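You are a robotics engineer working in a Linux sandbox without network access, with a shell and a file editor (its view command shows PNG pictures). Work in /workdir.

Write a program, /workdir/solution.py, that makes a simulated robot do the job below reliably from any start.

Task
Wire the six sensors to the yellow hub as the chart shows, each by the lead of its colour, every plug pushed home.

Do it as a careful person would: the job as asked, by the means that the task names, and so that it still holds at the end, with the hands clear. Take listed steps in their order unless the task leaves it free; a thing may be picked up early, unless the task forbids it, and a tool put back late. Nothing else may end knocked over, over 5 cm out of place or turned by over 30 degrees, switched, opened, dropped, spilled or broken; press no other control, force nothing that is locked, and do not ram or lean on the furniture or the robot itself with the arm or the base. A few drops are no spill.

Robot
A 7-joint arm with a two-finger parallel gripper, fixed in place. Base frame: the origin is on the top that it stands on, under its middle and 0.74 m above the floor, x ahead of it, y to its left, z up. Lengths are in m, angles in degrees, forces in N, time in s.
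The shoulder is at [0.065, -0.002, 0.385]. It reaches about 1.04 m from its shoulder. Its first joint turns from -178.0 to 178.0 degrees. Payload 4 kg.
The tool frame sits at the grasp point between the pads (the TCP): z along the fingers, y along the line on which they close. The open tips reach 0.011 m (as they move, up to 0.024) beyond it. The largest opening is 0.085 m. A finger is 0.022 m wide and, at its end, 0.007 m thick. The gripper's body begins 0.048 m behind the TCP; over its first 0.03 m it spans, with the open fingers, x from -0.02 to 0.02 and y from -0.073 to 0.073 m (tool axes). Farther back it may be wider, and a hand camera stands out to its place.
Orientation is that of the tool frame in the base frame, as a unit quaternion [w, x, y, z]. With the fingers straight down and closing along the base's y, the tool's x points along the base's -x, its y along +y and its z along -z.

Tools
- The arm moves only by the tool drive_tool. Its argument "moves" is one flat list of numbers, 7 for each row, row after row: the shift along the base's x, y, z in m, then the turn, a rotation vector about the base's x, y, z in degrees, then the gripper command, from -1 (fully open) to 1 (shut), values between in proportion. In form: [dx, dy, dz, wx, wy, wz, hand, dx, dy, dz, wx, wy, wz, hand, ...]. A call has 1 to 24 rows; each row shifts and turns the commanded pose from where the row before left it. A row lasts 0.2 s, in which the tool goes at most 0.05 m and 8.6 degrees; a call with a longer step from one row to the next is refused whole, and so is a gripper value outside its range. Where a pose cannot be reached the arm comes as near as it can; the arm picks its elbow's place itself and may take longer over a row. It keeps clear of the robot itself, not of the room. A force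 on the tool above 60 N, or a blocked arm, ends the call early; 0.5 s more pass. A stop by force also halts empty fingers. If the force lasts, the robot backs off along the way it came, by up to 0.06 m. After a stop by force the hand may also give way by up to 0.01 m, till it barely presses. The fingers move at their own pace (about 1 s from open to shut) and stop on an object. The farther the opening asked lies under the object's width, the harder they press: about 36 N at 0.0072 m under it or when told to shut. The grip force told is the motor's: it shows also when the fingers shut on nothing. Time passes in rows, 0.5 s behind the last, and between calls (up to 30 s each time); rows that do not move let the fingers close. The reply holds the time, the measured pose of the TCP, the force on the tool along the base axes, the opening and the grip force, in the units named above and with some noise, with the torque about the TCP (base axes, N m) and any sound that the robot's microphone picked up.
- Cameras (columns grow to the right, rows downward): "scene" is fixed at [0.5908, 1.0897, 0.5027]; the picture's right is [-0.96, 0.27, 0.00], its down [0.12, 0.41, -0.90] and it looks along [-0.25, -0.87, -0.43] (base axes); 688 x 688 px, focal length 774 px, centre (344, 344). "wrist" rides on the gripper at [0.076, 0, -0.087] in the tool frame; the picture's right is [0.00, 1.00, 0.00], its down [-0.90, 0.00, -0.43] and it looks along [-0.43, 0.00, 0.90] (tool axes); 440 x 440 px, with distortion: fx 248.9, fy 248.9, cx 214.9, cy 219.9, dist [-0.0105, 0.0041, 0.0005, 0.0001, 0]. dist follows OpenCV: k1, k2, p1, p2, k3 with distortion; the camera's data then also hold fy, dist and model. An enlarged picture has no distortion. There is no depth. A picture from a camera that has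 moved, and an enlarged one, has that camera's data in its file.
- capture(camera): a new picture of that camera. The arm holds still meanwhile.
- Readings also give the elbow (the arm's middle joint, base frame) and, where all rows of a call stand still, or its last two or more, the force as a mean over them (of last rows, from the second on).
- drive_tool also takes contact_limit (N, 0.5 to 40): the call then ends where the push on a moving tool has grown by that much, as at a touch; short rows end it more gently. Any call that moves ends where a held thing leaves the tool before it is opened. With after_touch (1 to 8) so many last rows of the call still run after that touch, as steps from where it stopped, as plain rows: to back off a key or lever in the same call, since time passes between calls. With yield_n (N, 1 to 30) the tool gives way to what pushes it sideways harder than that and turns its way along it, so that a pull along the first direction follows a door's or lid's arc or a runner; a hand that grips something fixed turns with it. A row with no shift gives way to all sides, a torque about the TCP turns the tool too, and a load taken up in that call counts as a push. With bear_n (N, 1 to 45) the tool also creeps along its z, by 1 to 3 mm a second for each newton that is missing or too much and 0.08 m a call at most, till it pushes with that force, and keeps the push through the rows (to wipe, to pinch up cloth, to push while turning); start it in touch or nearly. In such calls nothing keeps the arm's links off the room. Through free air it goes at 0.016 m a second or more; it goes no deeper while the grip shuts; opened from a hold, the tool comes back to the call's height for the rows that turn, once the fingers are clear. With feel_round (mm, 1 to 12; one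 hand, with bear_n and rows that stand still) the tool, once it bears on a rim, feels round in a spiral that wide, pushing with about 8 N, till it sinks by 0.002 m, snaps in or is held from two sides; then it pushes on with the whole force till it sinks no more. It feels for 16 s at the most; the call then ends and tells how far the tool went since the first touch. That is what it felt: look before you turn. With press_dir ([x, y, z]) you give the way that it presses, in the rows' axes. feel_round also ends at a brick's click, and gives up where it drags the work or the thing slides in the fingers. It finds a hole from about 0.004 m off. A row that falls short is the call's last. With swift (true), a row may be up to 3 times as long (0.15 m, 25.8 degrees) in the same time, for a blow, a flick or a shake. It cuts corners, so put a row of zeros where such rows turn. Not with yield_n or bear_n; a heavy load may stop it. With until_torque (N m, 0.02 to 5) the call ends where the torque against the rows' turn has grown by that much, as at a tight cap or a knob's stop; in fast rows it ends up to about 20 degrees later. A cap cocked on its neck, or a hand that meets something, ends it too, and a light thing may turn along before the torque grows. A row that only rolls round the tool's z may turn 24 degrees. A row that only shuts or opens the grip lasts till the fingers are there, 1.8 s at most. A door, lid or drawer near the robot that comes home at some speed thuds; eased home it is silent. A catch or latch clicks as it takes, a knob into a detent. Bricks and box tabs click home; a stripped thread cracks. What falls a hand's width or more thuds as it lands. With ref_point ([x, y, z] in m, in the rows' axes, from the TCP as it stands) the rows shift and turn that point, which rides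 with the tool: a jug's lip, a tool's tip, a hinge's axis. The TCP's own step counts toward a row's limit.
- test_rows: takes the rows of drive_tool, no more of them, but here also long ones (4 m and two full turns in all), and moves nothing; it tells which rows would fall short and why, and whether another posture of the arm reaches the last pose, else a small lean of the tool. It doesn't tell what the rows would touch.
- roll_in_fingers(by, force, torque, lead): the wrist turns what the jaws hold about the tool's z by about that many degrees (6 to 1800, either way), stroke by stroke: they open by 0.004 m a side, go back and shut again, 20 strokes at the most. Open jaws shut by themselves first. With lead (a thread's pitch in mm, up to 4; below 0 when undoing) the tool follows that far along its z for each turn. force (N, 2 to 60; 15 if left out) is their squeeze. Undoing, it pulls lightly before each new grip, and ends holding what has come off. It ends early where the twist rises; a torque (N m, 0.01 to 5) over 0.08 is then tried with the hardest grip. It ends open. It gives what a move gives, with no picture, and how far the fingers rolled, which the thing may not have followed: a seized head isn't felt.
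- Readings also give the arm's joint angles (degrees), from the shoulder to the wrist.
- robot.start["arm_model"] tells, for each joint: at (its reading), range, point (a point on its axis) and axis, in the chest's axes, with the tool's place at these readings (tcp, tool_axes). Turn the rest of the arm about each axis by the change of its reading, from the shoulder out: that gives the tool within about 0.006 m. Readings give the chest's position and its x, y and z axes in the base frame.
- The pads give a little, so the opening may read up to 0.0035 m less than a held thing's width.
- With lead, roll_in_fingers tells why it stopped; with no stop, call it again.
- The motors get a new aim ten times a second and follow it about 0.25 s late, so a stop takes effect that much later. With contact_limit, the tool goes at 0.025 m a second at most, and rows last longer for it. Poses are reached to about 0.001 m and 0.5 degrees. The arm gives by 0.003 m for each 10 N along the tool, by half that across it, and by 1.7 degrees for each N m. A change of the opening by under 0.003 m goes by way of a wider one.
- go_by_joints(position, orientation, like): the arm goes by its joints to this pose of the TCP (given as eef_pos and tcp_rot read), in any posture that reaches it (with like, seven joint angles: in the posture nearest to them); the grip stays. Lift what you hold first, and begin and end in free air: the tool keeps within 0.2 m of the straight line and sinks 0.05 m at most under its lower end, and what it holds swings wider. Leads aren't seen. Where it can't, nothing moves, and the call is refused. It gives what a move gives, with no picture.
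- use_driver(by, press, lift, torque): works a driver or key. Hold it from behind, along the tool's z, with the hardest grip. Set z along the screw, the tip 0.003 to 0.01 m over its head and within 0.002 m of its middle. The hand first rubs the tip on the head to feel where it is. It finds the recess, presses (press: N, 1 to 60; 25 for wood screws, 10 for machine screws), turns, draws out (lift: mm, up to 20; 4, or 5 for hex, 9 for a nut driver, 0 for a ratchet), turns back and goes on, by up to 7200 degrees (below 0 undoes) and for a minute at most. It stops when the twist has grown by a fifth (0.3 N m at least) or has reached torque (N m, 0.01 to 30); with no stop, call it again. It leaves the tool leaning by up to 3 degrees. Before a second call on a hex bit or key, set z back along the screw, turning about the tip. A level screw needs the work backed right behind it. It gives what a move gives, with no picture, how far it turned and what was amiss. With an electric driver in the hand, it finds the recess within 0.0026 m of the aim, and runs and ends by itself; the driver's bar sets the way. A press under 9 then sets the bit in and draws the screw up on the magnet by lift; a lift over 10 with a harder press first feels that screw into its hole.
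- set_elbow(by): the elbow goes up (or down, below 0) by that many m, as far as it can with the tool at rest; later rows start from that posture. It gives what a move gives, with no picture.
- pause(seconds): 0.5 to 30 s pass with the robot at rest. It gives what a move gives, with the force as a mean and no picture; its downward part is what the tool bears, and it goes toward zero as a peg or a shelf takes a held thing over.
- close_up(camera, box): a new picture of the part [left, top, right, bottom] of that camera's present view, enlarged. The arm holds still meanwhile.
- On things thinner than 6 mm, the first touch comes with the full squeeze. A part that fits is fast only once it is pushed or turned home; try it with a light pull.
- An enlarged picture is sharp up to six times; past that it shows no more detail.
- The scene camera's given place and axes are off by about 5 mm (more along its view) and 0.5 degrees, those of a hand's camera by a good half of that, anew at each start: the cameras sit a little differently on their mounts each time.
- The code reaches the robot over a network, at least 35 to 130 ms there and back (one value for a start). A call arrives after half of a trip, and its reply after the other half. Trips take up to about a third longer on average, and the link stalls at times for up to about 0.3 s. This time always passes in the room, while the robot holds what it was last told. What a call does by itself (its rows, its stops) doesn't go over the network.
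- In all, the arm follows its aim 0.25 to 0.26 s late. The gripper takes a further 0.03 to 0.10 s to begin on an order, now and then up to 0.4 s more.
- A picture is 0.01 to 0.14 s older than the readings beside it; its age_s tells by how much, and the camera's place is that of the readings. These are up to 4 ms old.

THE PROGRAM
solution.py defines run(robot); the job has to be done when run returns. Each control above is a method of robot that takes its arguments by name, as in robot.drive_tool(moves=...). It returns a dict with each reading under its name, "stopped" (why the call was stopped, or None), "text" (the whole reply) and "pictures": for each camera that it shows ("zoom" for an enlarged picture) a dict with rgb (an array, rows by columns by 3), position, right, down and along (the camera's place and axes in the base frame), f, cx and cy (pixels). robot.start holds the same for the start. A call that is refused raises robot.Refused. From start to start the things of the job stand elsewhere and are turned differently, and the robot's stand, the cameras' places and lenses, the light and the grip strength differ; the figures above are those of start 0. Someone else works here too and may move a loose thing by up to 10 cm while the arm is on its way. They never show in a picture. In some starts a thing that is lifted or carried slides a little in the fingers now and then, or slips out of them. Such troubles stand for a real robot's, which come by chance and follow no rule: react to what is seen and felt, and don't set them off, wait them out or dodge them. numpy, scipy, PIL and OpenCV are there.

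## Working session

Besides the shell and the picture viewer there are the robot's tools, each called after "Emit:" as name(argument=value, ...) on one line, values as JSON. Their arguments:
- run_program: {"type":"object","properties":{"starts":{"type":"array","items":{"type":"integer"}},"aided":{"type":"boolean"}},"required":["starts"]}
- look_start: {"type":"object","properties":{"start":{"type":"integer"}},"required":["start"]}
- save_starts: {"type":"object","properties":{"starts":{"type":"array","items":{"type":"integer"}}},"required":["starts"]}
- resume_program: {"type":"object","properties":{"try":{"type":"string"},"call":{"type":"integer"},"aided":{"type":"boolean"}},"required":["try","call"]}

Start 0 reads:
t: 0.0
eef_pos: [0.1387, 0.4211, 0.2853]
tcp_rot: [0.0, 0.0, 1.0, 0.0]
force: [-0.4, 0.3, 0.3]
torque: [0.01, 0.0, 0.0]
width: 0.0854
gripper_force: 0.0
joint angles: [70.8, 24.2, -11.7, 100.2, 5.7, 56.2, 95.2]
elbow: [0.1252, 0.1609, 0.7702]
chest position: [-0.0001, 0.0001, 0.3848]
chest axes: [[1.0, 0.0, 0.0], [0.0, 1.0, 0.0], [0.0, 0.0, 1.0]]
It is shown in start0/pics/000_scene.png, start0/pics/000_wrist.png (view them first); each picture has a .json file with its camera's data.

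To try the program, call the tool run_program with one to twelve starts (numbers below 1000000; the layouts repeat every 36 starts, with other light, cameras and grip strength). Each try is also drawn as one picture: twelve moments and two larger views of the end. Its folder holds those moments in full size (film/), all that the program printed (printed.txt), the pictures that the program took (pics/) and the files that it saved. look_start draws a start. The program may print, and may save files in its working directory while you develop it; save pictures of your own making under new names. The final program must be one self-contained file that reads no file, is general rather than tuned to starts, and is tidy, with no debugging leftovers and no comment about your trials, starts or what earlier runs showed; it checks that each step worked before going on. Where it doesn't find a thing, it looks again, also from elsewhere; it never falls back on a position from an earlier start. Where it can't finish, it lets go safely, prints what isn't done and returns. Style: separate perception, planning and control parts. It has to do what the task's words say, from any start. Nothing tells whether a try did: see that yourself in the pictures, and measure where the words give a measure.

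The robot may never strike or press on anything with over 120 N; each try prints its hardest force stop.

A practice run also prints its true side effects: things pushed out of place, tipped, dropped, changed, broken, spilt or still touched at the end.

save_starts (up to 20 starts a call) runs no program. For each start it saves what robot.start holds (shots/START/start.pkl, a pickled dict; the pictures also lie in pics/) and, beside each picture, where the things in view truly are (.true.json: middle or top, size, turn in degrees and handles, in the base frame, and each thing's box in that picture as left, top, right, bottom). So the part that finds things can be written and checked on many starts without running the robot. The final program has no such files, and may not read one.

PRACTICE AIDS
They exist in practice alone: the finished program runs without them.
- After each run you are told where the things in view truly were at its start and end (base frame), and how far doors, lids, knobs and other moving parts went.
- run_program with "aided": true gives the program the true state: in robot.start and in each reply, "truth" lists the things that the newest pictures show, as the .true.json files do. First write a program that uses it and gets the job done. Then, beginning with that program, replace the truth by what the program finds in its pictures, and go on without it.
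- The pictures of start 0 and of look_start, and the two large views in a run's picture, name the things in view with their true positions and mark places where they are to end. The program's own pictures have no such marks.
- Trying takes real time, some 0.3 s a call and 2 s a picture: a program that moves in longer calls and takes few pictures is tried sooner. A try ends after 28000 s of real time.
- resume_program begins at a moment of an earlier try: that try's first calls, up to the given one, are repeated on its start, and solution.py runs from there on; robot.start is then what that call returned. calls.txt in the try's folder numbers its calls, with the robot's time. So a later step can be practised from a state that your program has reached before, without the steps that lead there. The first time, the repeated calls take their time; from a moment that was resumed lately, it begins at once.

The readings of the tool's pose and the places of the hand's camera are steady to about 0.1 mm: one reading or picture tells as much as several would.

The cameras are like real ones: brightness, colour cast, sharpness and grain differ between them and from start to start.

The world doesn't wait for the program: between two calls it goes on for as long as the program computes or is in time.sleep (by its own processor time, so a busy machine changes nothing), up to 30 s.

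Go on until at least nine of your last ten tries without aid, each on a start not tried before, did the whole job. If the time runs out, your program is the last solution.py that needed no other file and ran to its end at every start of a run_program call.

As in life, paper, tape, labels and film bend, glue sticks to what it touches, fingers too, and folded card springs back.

```bash
cd /workdir; ls -laR . | head -50; cat start0/pics/*.json; nproc; free -g; python3 -V; pip list 2>/dev/null
```

```text
.:
total 16
drwxr-xr-x  4 agent agent 4096 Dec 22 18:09 .
drwxr-xr-x 22 root  root  4096 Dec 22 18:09 ..
drwxr-xr-x  2 agent agent 4096 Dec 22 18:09 pics
drwxr-xr-x  3 agent agent 4096 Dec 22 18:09 start0

./pics:
total 8
drwxr-xr-x 2 agent agent 4096 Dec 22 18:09 .
drwxr-xr-x 4 agent agent 4096 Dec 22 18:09 ..

./start0:
total 12
drwxr-xr-x 3 agent agent 4096 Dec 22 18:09 .
drwxr-xr-x 4 agent agent 4096 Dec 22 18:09 ..
drwxr-xr-x 2 agent agent 4096 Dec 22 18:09 pics

./start0/pics:
total 892
drwxr-xr-x 2 agent agent   4096 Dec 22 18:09 .
drwxr-xr-x 3 agent agent   4096 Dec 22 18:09 ..
-rw-r--r-- 1 agent agent    198 Jan  1  1970 000_scene.json
-rw-r--r-- 1 agent agent 630941 Jan  1  1970 000_scene.png
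-rw-r--r-- 1 agent agent    273 Jan  1  1970 000_wrist.json
-rw-r--r-- 1 agent agent 261875 Jan  1  1970 000_wrist.png
{"position": [0.5908, 1.0897, 0.5027], "right": [-0.9624, 0.2716, 0.0], "down": [0.1169, 0.4142, -0.9027], "along": [-0.2451, -0.8687, -0.4304], "f": 774.0, "cx": 344.0, "cy": 344.0, "age_s": 0.098}{"position": [0.0625, 0.421, 0.3726], "right": [0.0002, 1.0, -0.0007], "down": [0.9026, 0.0002, 0.4305], "along": [0.4305, -0.0007, -0.9026], "f": 248.9, "cx": 214.9, "cy": 219.9, "fy": 248.9, "dist": [-0.0105, 0.0041, 0.0005, 0.0001, 0], "model": "radial", "age_s": 0.086}2
               total        used        free      shared  buff/cache   available
Mem:               3           0           3           0           0           3
Swap:              0           0           0
Python 3.13.15
```

View /workdir/start0/pics/000_scene.png

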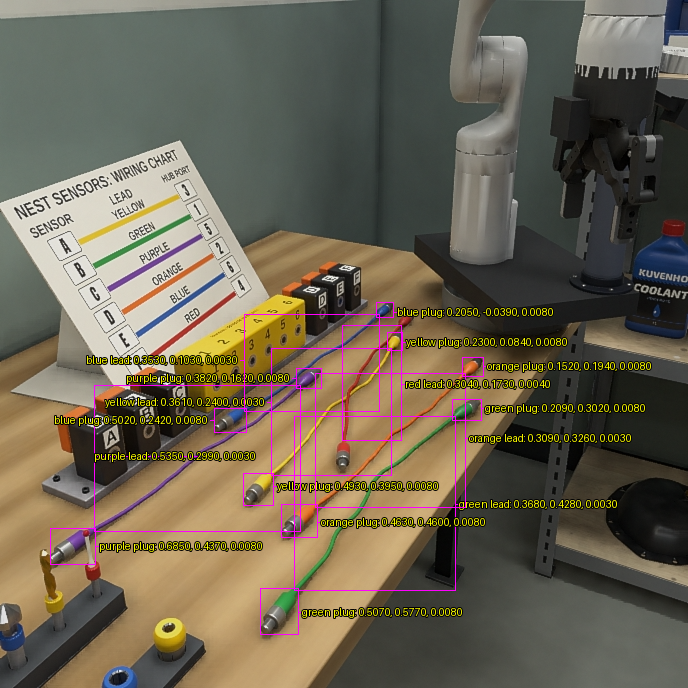

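View /workdir/start0/pics/000_wrist.png

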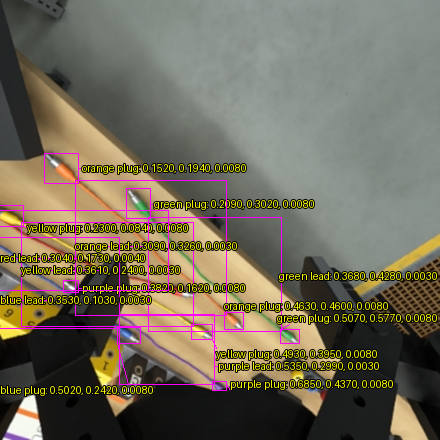

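Emit:
save_starts(starts=[0,1,2,3,4,5,6,7,8,9,10,11,12,13,14,15,16,17,18,19])

```text
shots/0: start.pkl, pics/000_scene.true.json, pics/000_wrist.true.json
shots/1: start.pkl, pics/000_scene.true.json, pics/000_wrist.true.json
shots/2: start.pkl, pics/000_scene.true.json, pics/000_wrist.true.json
shots/3: start.pkl, pics/000_scene.true.json, pics/000_wrist.true.json
shots/4: start.pkl, pics/000_scene.true.json, pics/000_wrist.true.json
shots/5: start.pkl, pics/000_scene.true.json, pics/000_wrist.true.json
shots/6: start.pkl, pics/000_scene.true.json, pics/000_wrist.true.json
shots/7: start.pkl, pics/000_scene.true.json, pics/000_wrist.true.json
shots/8: start.pkl, pics/000_scene.true.json, pics/000_wrist.true.json
shots/9: start.pkl, pics/000_scene.true.json, pics/000_wrist.true.json
shots/10: start.pkl, pics/000_scene.true.json, pics/000_wrist.true.json
shots/11: start.pkl, pics/000_scene.true.json, pics/000_wrist.true.json
shots/12: start.pkl, pics/000_scene.true.json, pics/000_wrist.true.json
shots/13: start.pkl, pics/000_scene.true.json, pics/000_wrist.true.json
shots/14: start.pkl, pics/000_scene.true.json, pics/000_wrist.true.json
shots/15: start.pkl, pics/000_scene.true.json, pics/000_wrist.true.json
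shots/16: start.pkl, pics/000_scene.true.json, pics/000_wrist.true.json
shots/17: start.pkl, pics/000_scene.true.json, pics/000_wrist.true.json
shots/18: start.pkl, pics/000_scene.true.json, pics/000_wrist.true.json
shots/19: start.pkl, pics/000_scene.true.json, pics/000_wrist.true.json
```

Emit:
save_starts(starts=[20,21,22,23,24,25,26,27,28,29,30,31,32,33,34,35])

```text
shots/20: start.pkl, pics/000_scene.true.json, pics/000_wrist.true.json
shots/21: start.pkl, pics/000_scene.true.json, pics/000_wrist.true.json
shots/22: start.pkl, pics/000_scene.true.json, pics/000_wrist.true.json
shots/23: start.pkl, pics/000_scene.true.json, pics/000_wrist.true.json
shots/24: start.pkl, pics/000_scene.true.json, pics/000_wrist.true.json
shots/25: start.pkl, pics/000_scene.true.json, pics/000_wrist.true.json
shots/26: start.pkl, pics/000_scene.true.json, pics/000_wrist.true.json
shots/27: start.pkl, pics/000_scene.true.json, pics/000_wrist.true.json
shots/28: start.pkl, pics/000_scene.true.json, pics/000_wrist.true.json
shots/29: start.pkl, pics/000_scene.true.json, pics/000_wrist.true.json
shots/30: start.pkl, pics/000_scene.true.json, pics/000_wrist.true.json
shots/31: start.pkl, pics/000_scene.true.json, pics/000_wrist.true.json
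shots/32: start.pkl, pics/000_scene.true.json, pics/000_wrist.true.json
shots/33: start.pkl, pics/000_scene.true.json, pics/000_wrist.true.json
shots/34: start.pkl, pics/000_scene.true.json, pics/000_wrist.true.json
shots/35: start.pkl, pics/000_scene.true.json, pics/000_wrist.true.json
```

```bash
cd /workdir; ls -R shots/0; cat shots/0/pics/000_scene.true.json; echo; python3 -c "
import pickle, numpy as np
d=pickle.load(open('shots/0/start.pkl','rb'))
for k,v in d.items():
    if k=='pictures':
        for kk,vv in v.items(): print(kk,{a:(b if a!='rgb' else b.shape) for a,b in vv.items()})
    else: print(k,v)
import cv2, scipy, PIL
print(cv2.__version__, scipy.__version__, PIL.__version__, np.__version__)
"; python3 -c "import matplotlib" ; python3 -c "import torch"; python3 -c "import sklearn"; python3 -c "import skimage"; which gcc cc g++; fc-list | head
```

```text
shots/0:
pics
start.pkl

shots/0/pics:
000_scene.json
000_scene.png
000_scene.true.json
000_wrist.json
000_wrist.png
000_wrist.true.json
{"time_s": 0.0, "things": [{"name": "yellow lead", "centre": [0.361, 0.24, 0.003], "corners": [[0.243, 0.104, 0.008], [0.243, 0.104, 0.008], [0.478, 0.376, 0.008], [0.478, 0.376, 0.008]], "top_z": 0.008, "box": [271, 348, 391, 475]}, {"name": "yellow plug", "centre": [0.493, 0.395, 0.008], "size": [0.015, 0.015, 0.053], "yaw": 139.0, "tilt": 90, "foot_top_z": [0.0, 0.015], "box": [243, 473, 273, 505]}, {"name": "yellow plug", "centre": [0.23, 0.084, 0.008], "size": [0.015, 0.015, 0.053], "yaw": 145.0, "tilt": 90, "foot_top_z": [0.0, 0.015], "box": [387, 332, 402, 350]}, {"name": "green lead", "centre": [0.368, 0.428, 0.003], "corners": [[0.23, 0.314, 0.008], [0.491, 0.559, 0.008], [0.491, 0.559, 0.008], [0.23, 0.314, 0.008]], "top_z": 0.008, "box": [294, 416, 455, 590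]}, {"name": "green plug", "centre": [0.507, 0.577, 0.008], "size": [0.015, 0.015, 0.053], "yaw": 132.0, "tilt": 90, "foot_top_z": [0.0, 0.015], "box": [260, 588, 298, 634]}, {"name": "green plug", "centre": [0.209, 0.302, 0.008], "size": [0.015, 0.015, 0.053], "yaw": 112.0, "tilt": 90, "foot_top_z": [0.0, 0.015], "box": [452, 399, 481, 420]}, {"name": "purple lead", "centre": [0.535, 0.299, 0.003], "corners": [[0.4, 0.179, 0.008], [0.667, 0.42, 0.008], [0.667, 0.42, 0.008], [0.4, 0.179, 0.008]], "top_z": 0.008, "box": [94, 385, 300, 531]}, {"name": "purple plug", "centre": [0.685, 0.437, 0.008], "size": [0.015, 0.015, 0.053], "yaw": 122.0, "tilt": 90, "foot_top_z": [0.0, 0.015], "box": [50, 528, 95, 564]}, {"name": "purple plug", "centre": [0.382, 0.162, 0.008], "size": [0.015, 0.015, 0.053], "yaw": 124.0, "tilt": 90, "foot_top_z": [0.0, 0.015], "box": [296, 368, 321, 388]}, {"name": "orange lead", "centre": [0.309, 0.326, 0.003], "corners": [[0.171, 0.21, 0.008], [0.444, 0.444, 0.008], [0.444, 0.444, 0.008], [0.171, 0.21, 0.008]], "top_z": 0.008, "box": [315, 373, 465, 507]}, {"name": "orange plug", "centre": [0.463, 0.46, 0.008], "size": [0.015, 0.015, 0.053], "yaw": 128.0, "tilt": 90, "foot_top_z": [0.0, 0.015], "box": [281, 504, 317, 537]}, {"name": "orange plug", "centre": [0.152, 0.194, 0.008], "size": [0.015, 0.015, 0.053], "yaw": 127.0, "tilt": 90, "foot_top_z": [0.0, 0.015], "box": [462, 357, 483, 376]}, {"name": "blue lead", "centre": [0.353, 0.103, 0.003], "corners": [[0.222, -0.022, 0.008], [0.484, 0.226, 0.008], [0.484, 0.226, 0.008], [0.222, -0.022, 0.008]], "top_z": 0.008, "box": [244, 314, 379, 411]}, {"name": "blue plug", "centre": [0.502, 0.242, 0.008], "size": [0.015, 0.015, 0.053], "yaw": 123.0, "tilt": 90, "foot_top_z": [0.0, 0.015], "box": [214, 408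, 246, 432]}, {"name": "blue plug", "centre": [0.205, -0.039, 0.008], "size": [0.015, 0.015, 0.053], "yaw": 127.0, "tilt": 90, "foot_top_z": [0.0, 0.015], "box": [376, 302, 393, 317]}, {"name": "red lead", "centre": [0.304, 0.173, 0.004], "corners": [[0.201, 0.028, 0.008], [0.201, 0.028, 0.008], [0.38, 0.334, 0.008], [0.38, 0.334, 0.008]], "top_z": 0.008, "box": [342, 325, 401, 440]}]}
stopped None
text t: 0.0
eef_pos: [0.1387, 0.4211, 0.2853]
tcp_rot: [0.0, 0.0, 1.0, 0.0]
force: [-0.4, 0.3, 0.3]
torque: [0.01, 0.0, 0.0]
width: 0.0854
gripper_force: 0.0
joint angles: [70.8, 24.2, -11.7, 100.2, 5.7, 56.2, 95.2]
elbow: [0.1252, 0.1609, 0.7702]
chest position: [-0.0001, 0.0001, 0.3848]
chest axes: [[1.0, 0.0, 0.0], [0.0, 1.0, 0.0], [0.0, 0.0, 1.0]]
t 0.0
eef_pos [0.1387, 0.4211, 0.2853]
tcp_rot [0.0, 0.0, 1.0, 0.0]
force [-0.4, 0.3, 0.3]
torque [0.01, 0.0, 0.0]
width 0.0854
gripper_force 0.0
joint angles [70.8, 24.2, -11.7, 100.2, 5.7, 56.2, 95.2]
elbow [0.1252, 0.1609, 0.7702]
chest position [-0.0001, 0.0001, 0.3848]
chest axes [[1.0, 0.0, 0.0], [0.0, 1.0, 0.0], [0.0, 0.0, 1.0]]
scene {'position': array([0.5908, 1.0897, 0.5027]), 'right': array([-0.9624,  0.2716,  0.    ]), 'down': array([ 0.1169,  0.4142, -0.9027]), 'along': array([-0.2451, -0.8687, -0.4304]), 'f': 774.0, 'cx': 344.0, 'cy': 344.0, 'age_s': 0.098, 'rgb': (688, 688, 3)}
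wrist {'position': array([0.0625, 0.421 , 0.3726]), 'right': array([ 2.e-04,  1.e+00, -7.e-04]), 'down': array([9.026e-01, 2.000e-04, 4.305e-01]), 'along': array([ 4.305e-01, -7.000e-04, -9.026e-01]), 'f': 248.9, 'cx': 214.9, 'cy': 219.9, 'fy': 248.9, 'dist': array([-0.0105,  0.0041,  0.0005,  0.0001,  0.    ]), 'model': 'radial', 'age_s': 0.086, 'rgb': (440, 440, 3)}
arm_model {'at': [70.85, 24.19, -11.71, 100.15, 5.74, 56.24, 95.25], 'range': [[-175.0, 175.0], [-126.0, 126.0], [-175.0, 175.0], [2.0, 145.0], [-175.0, 175.0], [-117.0, 117.0], [-175.0, 175.0]], 'point': [[0.06, 0.0, -0.1283], [0.0651, -0.0018, 0.0], [0.0994, 0.0776, 0.1919], [0.1214, 0.16, 0.3844], [0.131, 0.3334, 0.2691], [0.1389, 0.4212, 0.2102], [0.1387, 0.4212, 0.0427]], 'axis': [[0.0, 0.0, 1.0], [-0.9446, 0.3281, 0.0], [-0.1345, -0.3871, -0.9122], [-0.9857, 0.1464, 0.0831], [-0.0761, -0.8278, 0.5558], [-0.9958, 0.0915, 0.0], [0.0, 0.0001, 1.0]], 'slides': [False, False, False, False, False, False, False], 'tcp': [0.1387, 0.4211, -0.0993], 'tool_axes': [[-1.0, 0.0001, 0.0], [0.0001, 1.0, -0.0001], [0.0, -0.0001, -1.0]]}
4.12.0 1.16.1 12.3.0 2.3.5Traceback (most recent call last):
  File "<string>", line 1, in <module>
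    import matplotlib
ModuleNotFoundError: No module named 'matplotlib'
Traceback (most recent call last):
  File "<string>", line 1, in <module>
    import torch
ModuleNotFoundError: No module named 'torch'
Traceback (most recent call last):
  File "<string>", line 1, in <module>
    import sklearn
ModuleNotFoundError: No module named 'sklearn'
Traceback (most recent call last):
  File "<string>", line 1, in <module>
    import skimage
ModuleNotFoundError: No module named 'skimage'
which: no gcc in (/usr/local/sbin:/usr/local/bin:/usr/sbin:/usr/bin:/sbin:/bin)
which: no cc in (/usr/local/sbin:/usr/local/bin:/usr/sbin:/usr/bin:/sbin:/bin)
which: no g++ in (/usr/local/sbin:/usr/local/bin:/usr/sbin:/usr/bin:/sbin:/bin)
bash: fc-list: command not found
```

```bash
cd /workdir; mkdir -p v; python3 -c "
import pickle, numpy as np, cv2
for g in range(4):
    ims=[]
    for s in range(g*9,g*9+9):
        d=pickle.load(open(f'shots/{s}/start.pkl','rb'))
        im=d['pictures']['scene']['rgb'][:,:,::-1].copy()
        im=cv2.resize(im,(600,600),interpolation=cv2.INTER_AREA)
        cv2.putText(im,str(s),(5,25),0,1,(0,255,255),2)
        ims.append(im)
        print(s,d['eef_pos'],d['tcp_rot'],d['joint angles'],d['chest position'],d['pictures']['scene']['position'],d['pictures']['scene']['f'],d['pictures']['wrist']['f'],d['pictures']['wrist']['position']-d['eef_pos'], d['pictures']['scene']['rgb'].shape,d['pictures']['wrist']['rgb'].shape)
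    cv2.imwrite(f'v/scenes{g}.jpg',np.vstack([np.hstack(ims[i*3:i*3+3]) for i in range(3)]))
"
```

```text
0 [0.1387, 0.4211, 0.2853] [0.0, 0.0, 1.0, 0.0] [70.8, 24.2, -11.7, 100.2, 5.7, 56.2, 95.2] [-0.0001, 0.0001, 0.3848] [0.5908 1.0897 0.5027] 774.0 248.9 [-7.62e-02 -1.00e-04  8.73e-02] (688, 688, 3) (440, 440, 3)
1 [0.5434, -0.012, 0.3356] [0.0, 0.0, 1.0, 0.0] [40.2, 47.2, 82.3, 86.2, -46.7, 87.0, -138.2] [0.0001, 0.0, 0.3847] [ 1.391  -0.3497  0.4106] 764.1 248.9 [-0.0766 -0.0003  0.087 ] (688, 688, 3) (440, 440, 3)
2 [0.4956, 0.2794, 0.2893] [0.0, 0.0, 1.0, 0.0] [18.9, 36.1, -23.4, 81.1, 14.9, 65.8, 135.7] [-0.0, 0.0, 0.3849] [1.1973 0.6879 0.5675] 757.5 248.9 [-0.0761  0.0001  0.087 ] (688, 688, 3) (440, 440, 3)
3 [0.4991, 0.215, 0.283] [0.0, 0.0, 1.0, 0.0] [5.6, 35.0, -33.2, 87.8, 20.6, 63.4, 136.7] [0.0001, -0.0, 0.3848] [1.1742 0.6586 0.4964] 712.3 248.9 [-0.0761  0.0002  0.0872] (688, 688, 3) (440, 440, 3)
4 [0.5242, -0.1437, 0.3184] [0.0, -0.001, 1.0, 0.0] [12.3, 33.7, 48.8, 87.1, -26.2, 71.2, -139.7] [-0.0001, 0.0002, 0.3848] [1.2473 0.657  0.4621] 600.0 248.9 [-0.0764  0.0002  0.0871] (688, 688, 3) (440, 440, 3)
5 [0.5421, 0.0375, 0.3605] [0.0, -0.001, 1.0, 0.0] [45.6, 44.5, 81.3, 83.1, -43.8, 88.9, -146.6] [-0.0, -0.0002, 0.3846] [1.3081 0.5985 0.3709] 711.5 248.9 [-0.0765  0.0003  0.0871] (688, 688, 3) (440, 440, 3)
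6 [0.1626, 0.4303, 0.3174] [0.0, 0.0, 1.0, 0.0] [71.6, 23.2, -6.8, 94.5, 3.0, 62.4, 100.8] [0.0001, -0.0, 0.3848] [1.2164 0.6914 0.5367] 733.9 248.9 [-7.67e-02 -1.00e-04  8.71e-02] (688, 688, 3) (440, 440, 3)
7 [0.2776, 0.3324, 0.3126] [0.0, 0.0, 1.0, 0.0] [51.3, 18.1, -7.0, 103.3, 2.5, 58.8, 120.8] [-0.0001, 0.0002, 0.385] [1.1559 0.9522 0.4664] 696.3 248.9 [-0.0768 -0.0003  0.0874] (688, 688, 3) (440, 440, 3)
8 [0.1579, 0.4318, 0.3361] [0.0, 0.0, 1.0, 0.0] [73.5, 22.0, -4.9, 92.4, 2.0, 65.6, 101.1] [-0.0001, -0.0001, 0.3848] [1.6541 0.9016 0.3721] 945.1 248.9 [-0.076   0.0003  0.087 ] (688, 688, 3) (440, 440, 3)
9 [0.4534, 0.2995, 0.2984] [0.0, 0.0, 1.0, 0.0] [27.9, 31.4, -14.7, 85.6, 8.5, 64.0, 135.8] [-0.0001, 0.0001, 0.3851] [1.6318 0.7807 0.4356] 945.1 248.9 [-7.61e-02 -1.00e-04  8.69e-02] (688, 688, 3) (440, 440, 3)
10 [0.3467, 0.2955, 0.3804] [0.0, 0.0, 1.0, 0.0] [40.0, 16.0, -7.5, 92.6, 2.2, 71.5, 132.1] [0.0, 0.0, 0.385] [1.1758 0.8686 0.519 ] 790.6 248.9 [-0.0761  0.0006  0.087 ] (688, 688, 3) (440, 440, 3)
11 [0.3634, 0.3685, 0.3724] [0.0, 0.0, 1.0, 0.0] [45.9, 24.9, -6.9, 81.1, 3.0, 74.2, 127.0] [-0.0, 0.0001, 0.3847] [1.33   1.1184 0.684 ] 945.1 248.9 [-7.60e-02 -1.00e-04  8.71e-02] (688, 688, 3) (440, 440, 3)
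12 [0.4633, -0.2835, 0.3362] [0.001, 0.0, 1.0, 0.001] [-22.1, 28.7, 21.1, 82.9, -10.7, 70.3, -135.6] [0.0001, -0.0001, 0.3849] [-0.059   0.7189  0.4586] 626.9 248.9 [-0.0761 -0.0004  0.0873] (688, 688, 3) (440, 440, 3)
13 [0.3407, 0.3272, 0.2776] [0.0, 0.0, 1.0, 0.0] [43.3, 24.8, -8.3, 100.4, 4.3, 55.0, 126.7] [-0.0002, -0.0001, 0.3849] [1.4166 0.5531 0.332 ] 752.5 248.9 [-7.63e-02  1.00e-04  8.70e-02] (688, 688, 3) (440, 440, 3)
14 [0.4501, -0.014, 0.3545] [0.0, 0.0, 1.0, 0.0] [-43.9, 24.2, -58.5, 98.5, 21.9, 69.7, 159.8] [0.0002, 0.0, 0.3848] [1.377  0.415  0.4259] 610.3 248.9 [-0.0764 -0.0004  0.0872] (688, 688, 3) (440, 440, 3)
15 [0.4445, 0.3353, 0.3575] [0.0, 0.0, 1.0, 0.001] [36.2, 29.8, -7.9, 75.9, 4.1, 74.5, 135.8] [-0.0001, -0.0, 0.3846] [1.0859 0.8407 0.4919] 795.8 248.9 [-7.64e-02 -1.00e-04  8.70e-02] (688, 688, 3) (440, 440, 3)
16 [0.5047, 0.2562, 0.3037] [0.0, 0.0, 1.0, 0.0] [15.2, 34.9, -24.7, 80.7, 15.0, 67.6, 138.3] [0.0002, 0.0001, 0.3848] [-0.1635  0.8992  0.4939] 720.1 248.9 [-0.076   0.      0.0871] (688, 688, 3) (440, 440, 3)
17 [-0.0246, -0.459, 0.3791] [0.0, 0.0, 1.0, 0.0] [-98.8, 22.9, 2.7, 82.6, -1.1, 74.6, -78.4] [-0.0001, -0.0001, 0.3848] [ 0.4466 -1.3214  0.4677] 643.6 248.9 [-0.076   0.      0.0872] (688, 688, 3) (440, 440, 3)
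18 [0.3854, 0.3711, 0.2974] [0.0, 0.0, 1.0, 0.0] [43.9, 30.7, -7.5, 86.1, 4.3, 63.5, 127.8] [0.0, 0.0, 0.3847] [1.351  0.6733 0.3681] 596.3 248.9 [-7.67e-02  1.00e-04  8.70e-02] (688, 688, 3) (440, 440, 3)
19 [0.3477, 0.335, 0.3256] [0.0, 0.0, 1.0, 0.0] [44.8, 22.5, -6.2, 93.8, 2.6, 63.7, 128.4] [0.0001, 0.0, 0.3848] [2.478  1.1744 0.5471] 945.1 248.9 [-0.0763 -0.0001  0.087 ] (688, 688, 3) (440, 440, 3)
20 [0.2442, 0.4899, 0.3091] [0.0, 0.0, 1.0, 0.0] [75.6, 33.4, 10.8, 78.8, -6.4, 68.3, 115.8] [0.0, -0.0, 0.3847] [1.1745 0.8803 0.4473] 740.4 248.9 [-0.0767  0.      0.0874] (688, 688, 3) (440, 440, 3)
21 [0.4521, 0.3011, 0.2808] [0.0, 0.0, 1.0, 0.0] [29.4, 32.3, -12.7, 87.3, 7.7, 61.2, 136.2] [-0.0, 0.0, 0.3848] [-0.1692  0.8288  0.539 ] 600.3 248.9 [-0.0765 -0.0003  0.0871] (688, 688, 3) (440, 440, 3)
22 [0.4775, 0.2594, 0.3331] [0.0, 0.0, 1.0, 0.0] [16.9, 30.4, -24.0, 82.4, 12.6, 69.9, 137.8] [0.0001, 0.0, 0.3846] [1.2873 0.625  0.3689] 772.8 248.9 [-0.0761  0.      0.0871] (688, 688, 3) (440, 440, 3)
23 [0.219, 0.4042, 0.3152] [0.0, 0.0, 1.0, 0.0] [63.0, 22.4, -7.4, 96.2, 3.2, 61.6, 108.7] [0.0001, -0.0, 0.3848] [1.233  0.7038 0.4715] 732.4 248.9 [-7.60e-02 -1.00e-04  8.69e-02] (688, 688, 3) (440, 440, 3)
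24 [0.4967, 0.0214, 0.3406] [0.0, 0.0, 1.0, 0.0] [-22.2, 25.2, -36.3, 92.1, 15.8, 67.8, 162.5] [-0.0001, 0.0001, 0.3848] [-0.2205  1.1967  0.6883] 941.9 248.9 [-0.0764  0.      0.0869] (688, 688, 3) (440, 440, 3)
25 [0.2878, 0.3645, 0.3453] [0.0, 0.0, 1.0, 0.0] [53.9, 19.9, -5.4, 93.8, 2.0, 66.3, 120.2] [0.0001, -0.0, 0.3847] [1.2732 0.7245 0.3844] 760.4 248.9 [-7.63e-02  1.00e-04  8.71e-02] (688, 688, 3) (440, 440, 3)
26 [0.3524, 0.2831, 0.3121] [0.0, 0.0, 1.0, 0.0] [37.1, 19.4, -9.0, 101.6, 3.5, 59.3, 132.7] [-0.0, 0.0001, 0.3848] [1.2742 0.5678 0.3364] 669.5 248.9 [-0.0761 -0.0003  0.0867] (688, 688, 3) (440, 440, 3)
27 [0.5425, -0.0286, 0.3088] [0.0, -0.001, 1.0, 0.0] [38.4, 50.3, 83.1, 89.1, -50.0, 85.3, -133.5] [-0.0002, -0.0002, 0.3846] [1.1445 0.8645 0.5101] 808.1 248.9 [-7.64e-02  1.00e-04  8.67e-02] (688, 688, 3) (440, 440, 3)
28 [0.221, 0.435, 0.3707] [0.0, 0.0, 1.0, 0.0] [66.4, 23.0, -4.7, 84.1, 1.9, 72.9, 108.8] [0.0001, -0.0002, 0.3848] [1.2884 0.6482 0.3864] 646.7 248.9 [-0.0763  0.0003  0.0869] (688, 688, 3) (440, 440, 3)
29 [0.5435, 0.0031, 0.3004] [0.0, -0.001, 1.0, 0.0] [42.0, 50.4, 82.0, 89.9, -50.1, 83.9, -137.2] [0.0, 0.0001, 0.3847] [-0.2505  1.2796  0.6291] 773.0 248.9 [-0.076   0.      0.0872] (688, 688, 3) (440, 440, 3)
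30 [0.3359, 0.314, 0.3678] [0.0, 0.0, 1.0, 0.0] [45.9, 17.2, -3.4, 93.3, 1.1, 69.6, 130.4] [0.0, -0.0001, 0.3849] [1.2543 0.6708 0.5389] 704.7 248.9 [-0.076   0.0002  0.0871] (688, 688, 3) (440, 440, 3)
31 [0.5436, 0.0059, 0.3051] [0.0, -0.001, 1.0, 0.0] [42.4, 50.2, 82.4, 89.4, -49.9, 84.5, -137.7] [-0.0001, -0.0001, 0.3847] [1.3418 0.531  0.4719] 579.3 248.9 [-0.0765  0.      0.087 ] (688, 688, 3) (440, 440, 3)
32 [0.5441, -0.0585, 0.3471] [0.0, -0.001, 1.0, 0.0] [19.9, 31.0, 44.1, 83.4, -21.8, 74.4, -153.9] [0.0, 0.0001, 0.385] [0.4637 0.6488 1.099 ] 718.0 248.9 [-0.076  -0.0002  0.0873] (688, 688, 3) (440, 440, 3)
33 [0.5571, -0.1392, 0.3218] [0.0, -0.001, 1.0, 0.0] [12.3, 38.0, 50.3, 80.2, -29.3, 75.4, -140.7] [0.0002, -0.0, 0.3847] [-0.242   0.7118  0.5381] 630.0 248.9 [-0.0763 -0.0001  0.0873] (688, 688, 3) (440, 440, 3)
34 [0.2517, 0.3845, 0.3635] [0.0, 0.0, 1.0, 0.0] [61.5, 18.8, -2.5, 91.7, 0.9, 69.4, 115.8] [0.0, -0.0001, 0.3849] [1.1297 0.8812 0.5653] 806.2 248.9 [-0.076   0.      0.0871] (688, 688, 3) (440, 440, 3)
35 [0.5182, -0.1638, 0.3739] [0.0, 0.0, 1.0, 0.0] [8.0, 30.0, 46.1, 80.3, -21.6, 78.7, -141.6] [0.0001, -0.0002, 0.3848] [1.2303 0.7796 0.4395] 712.0 248.9 [-0.0763 -0.0004  0.0871] (688, 688, 3) (440, 440, 3)
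```

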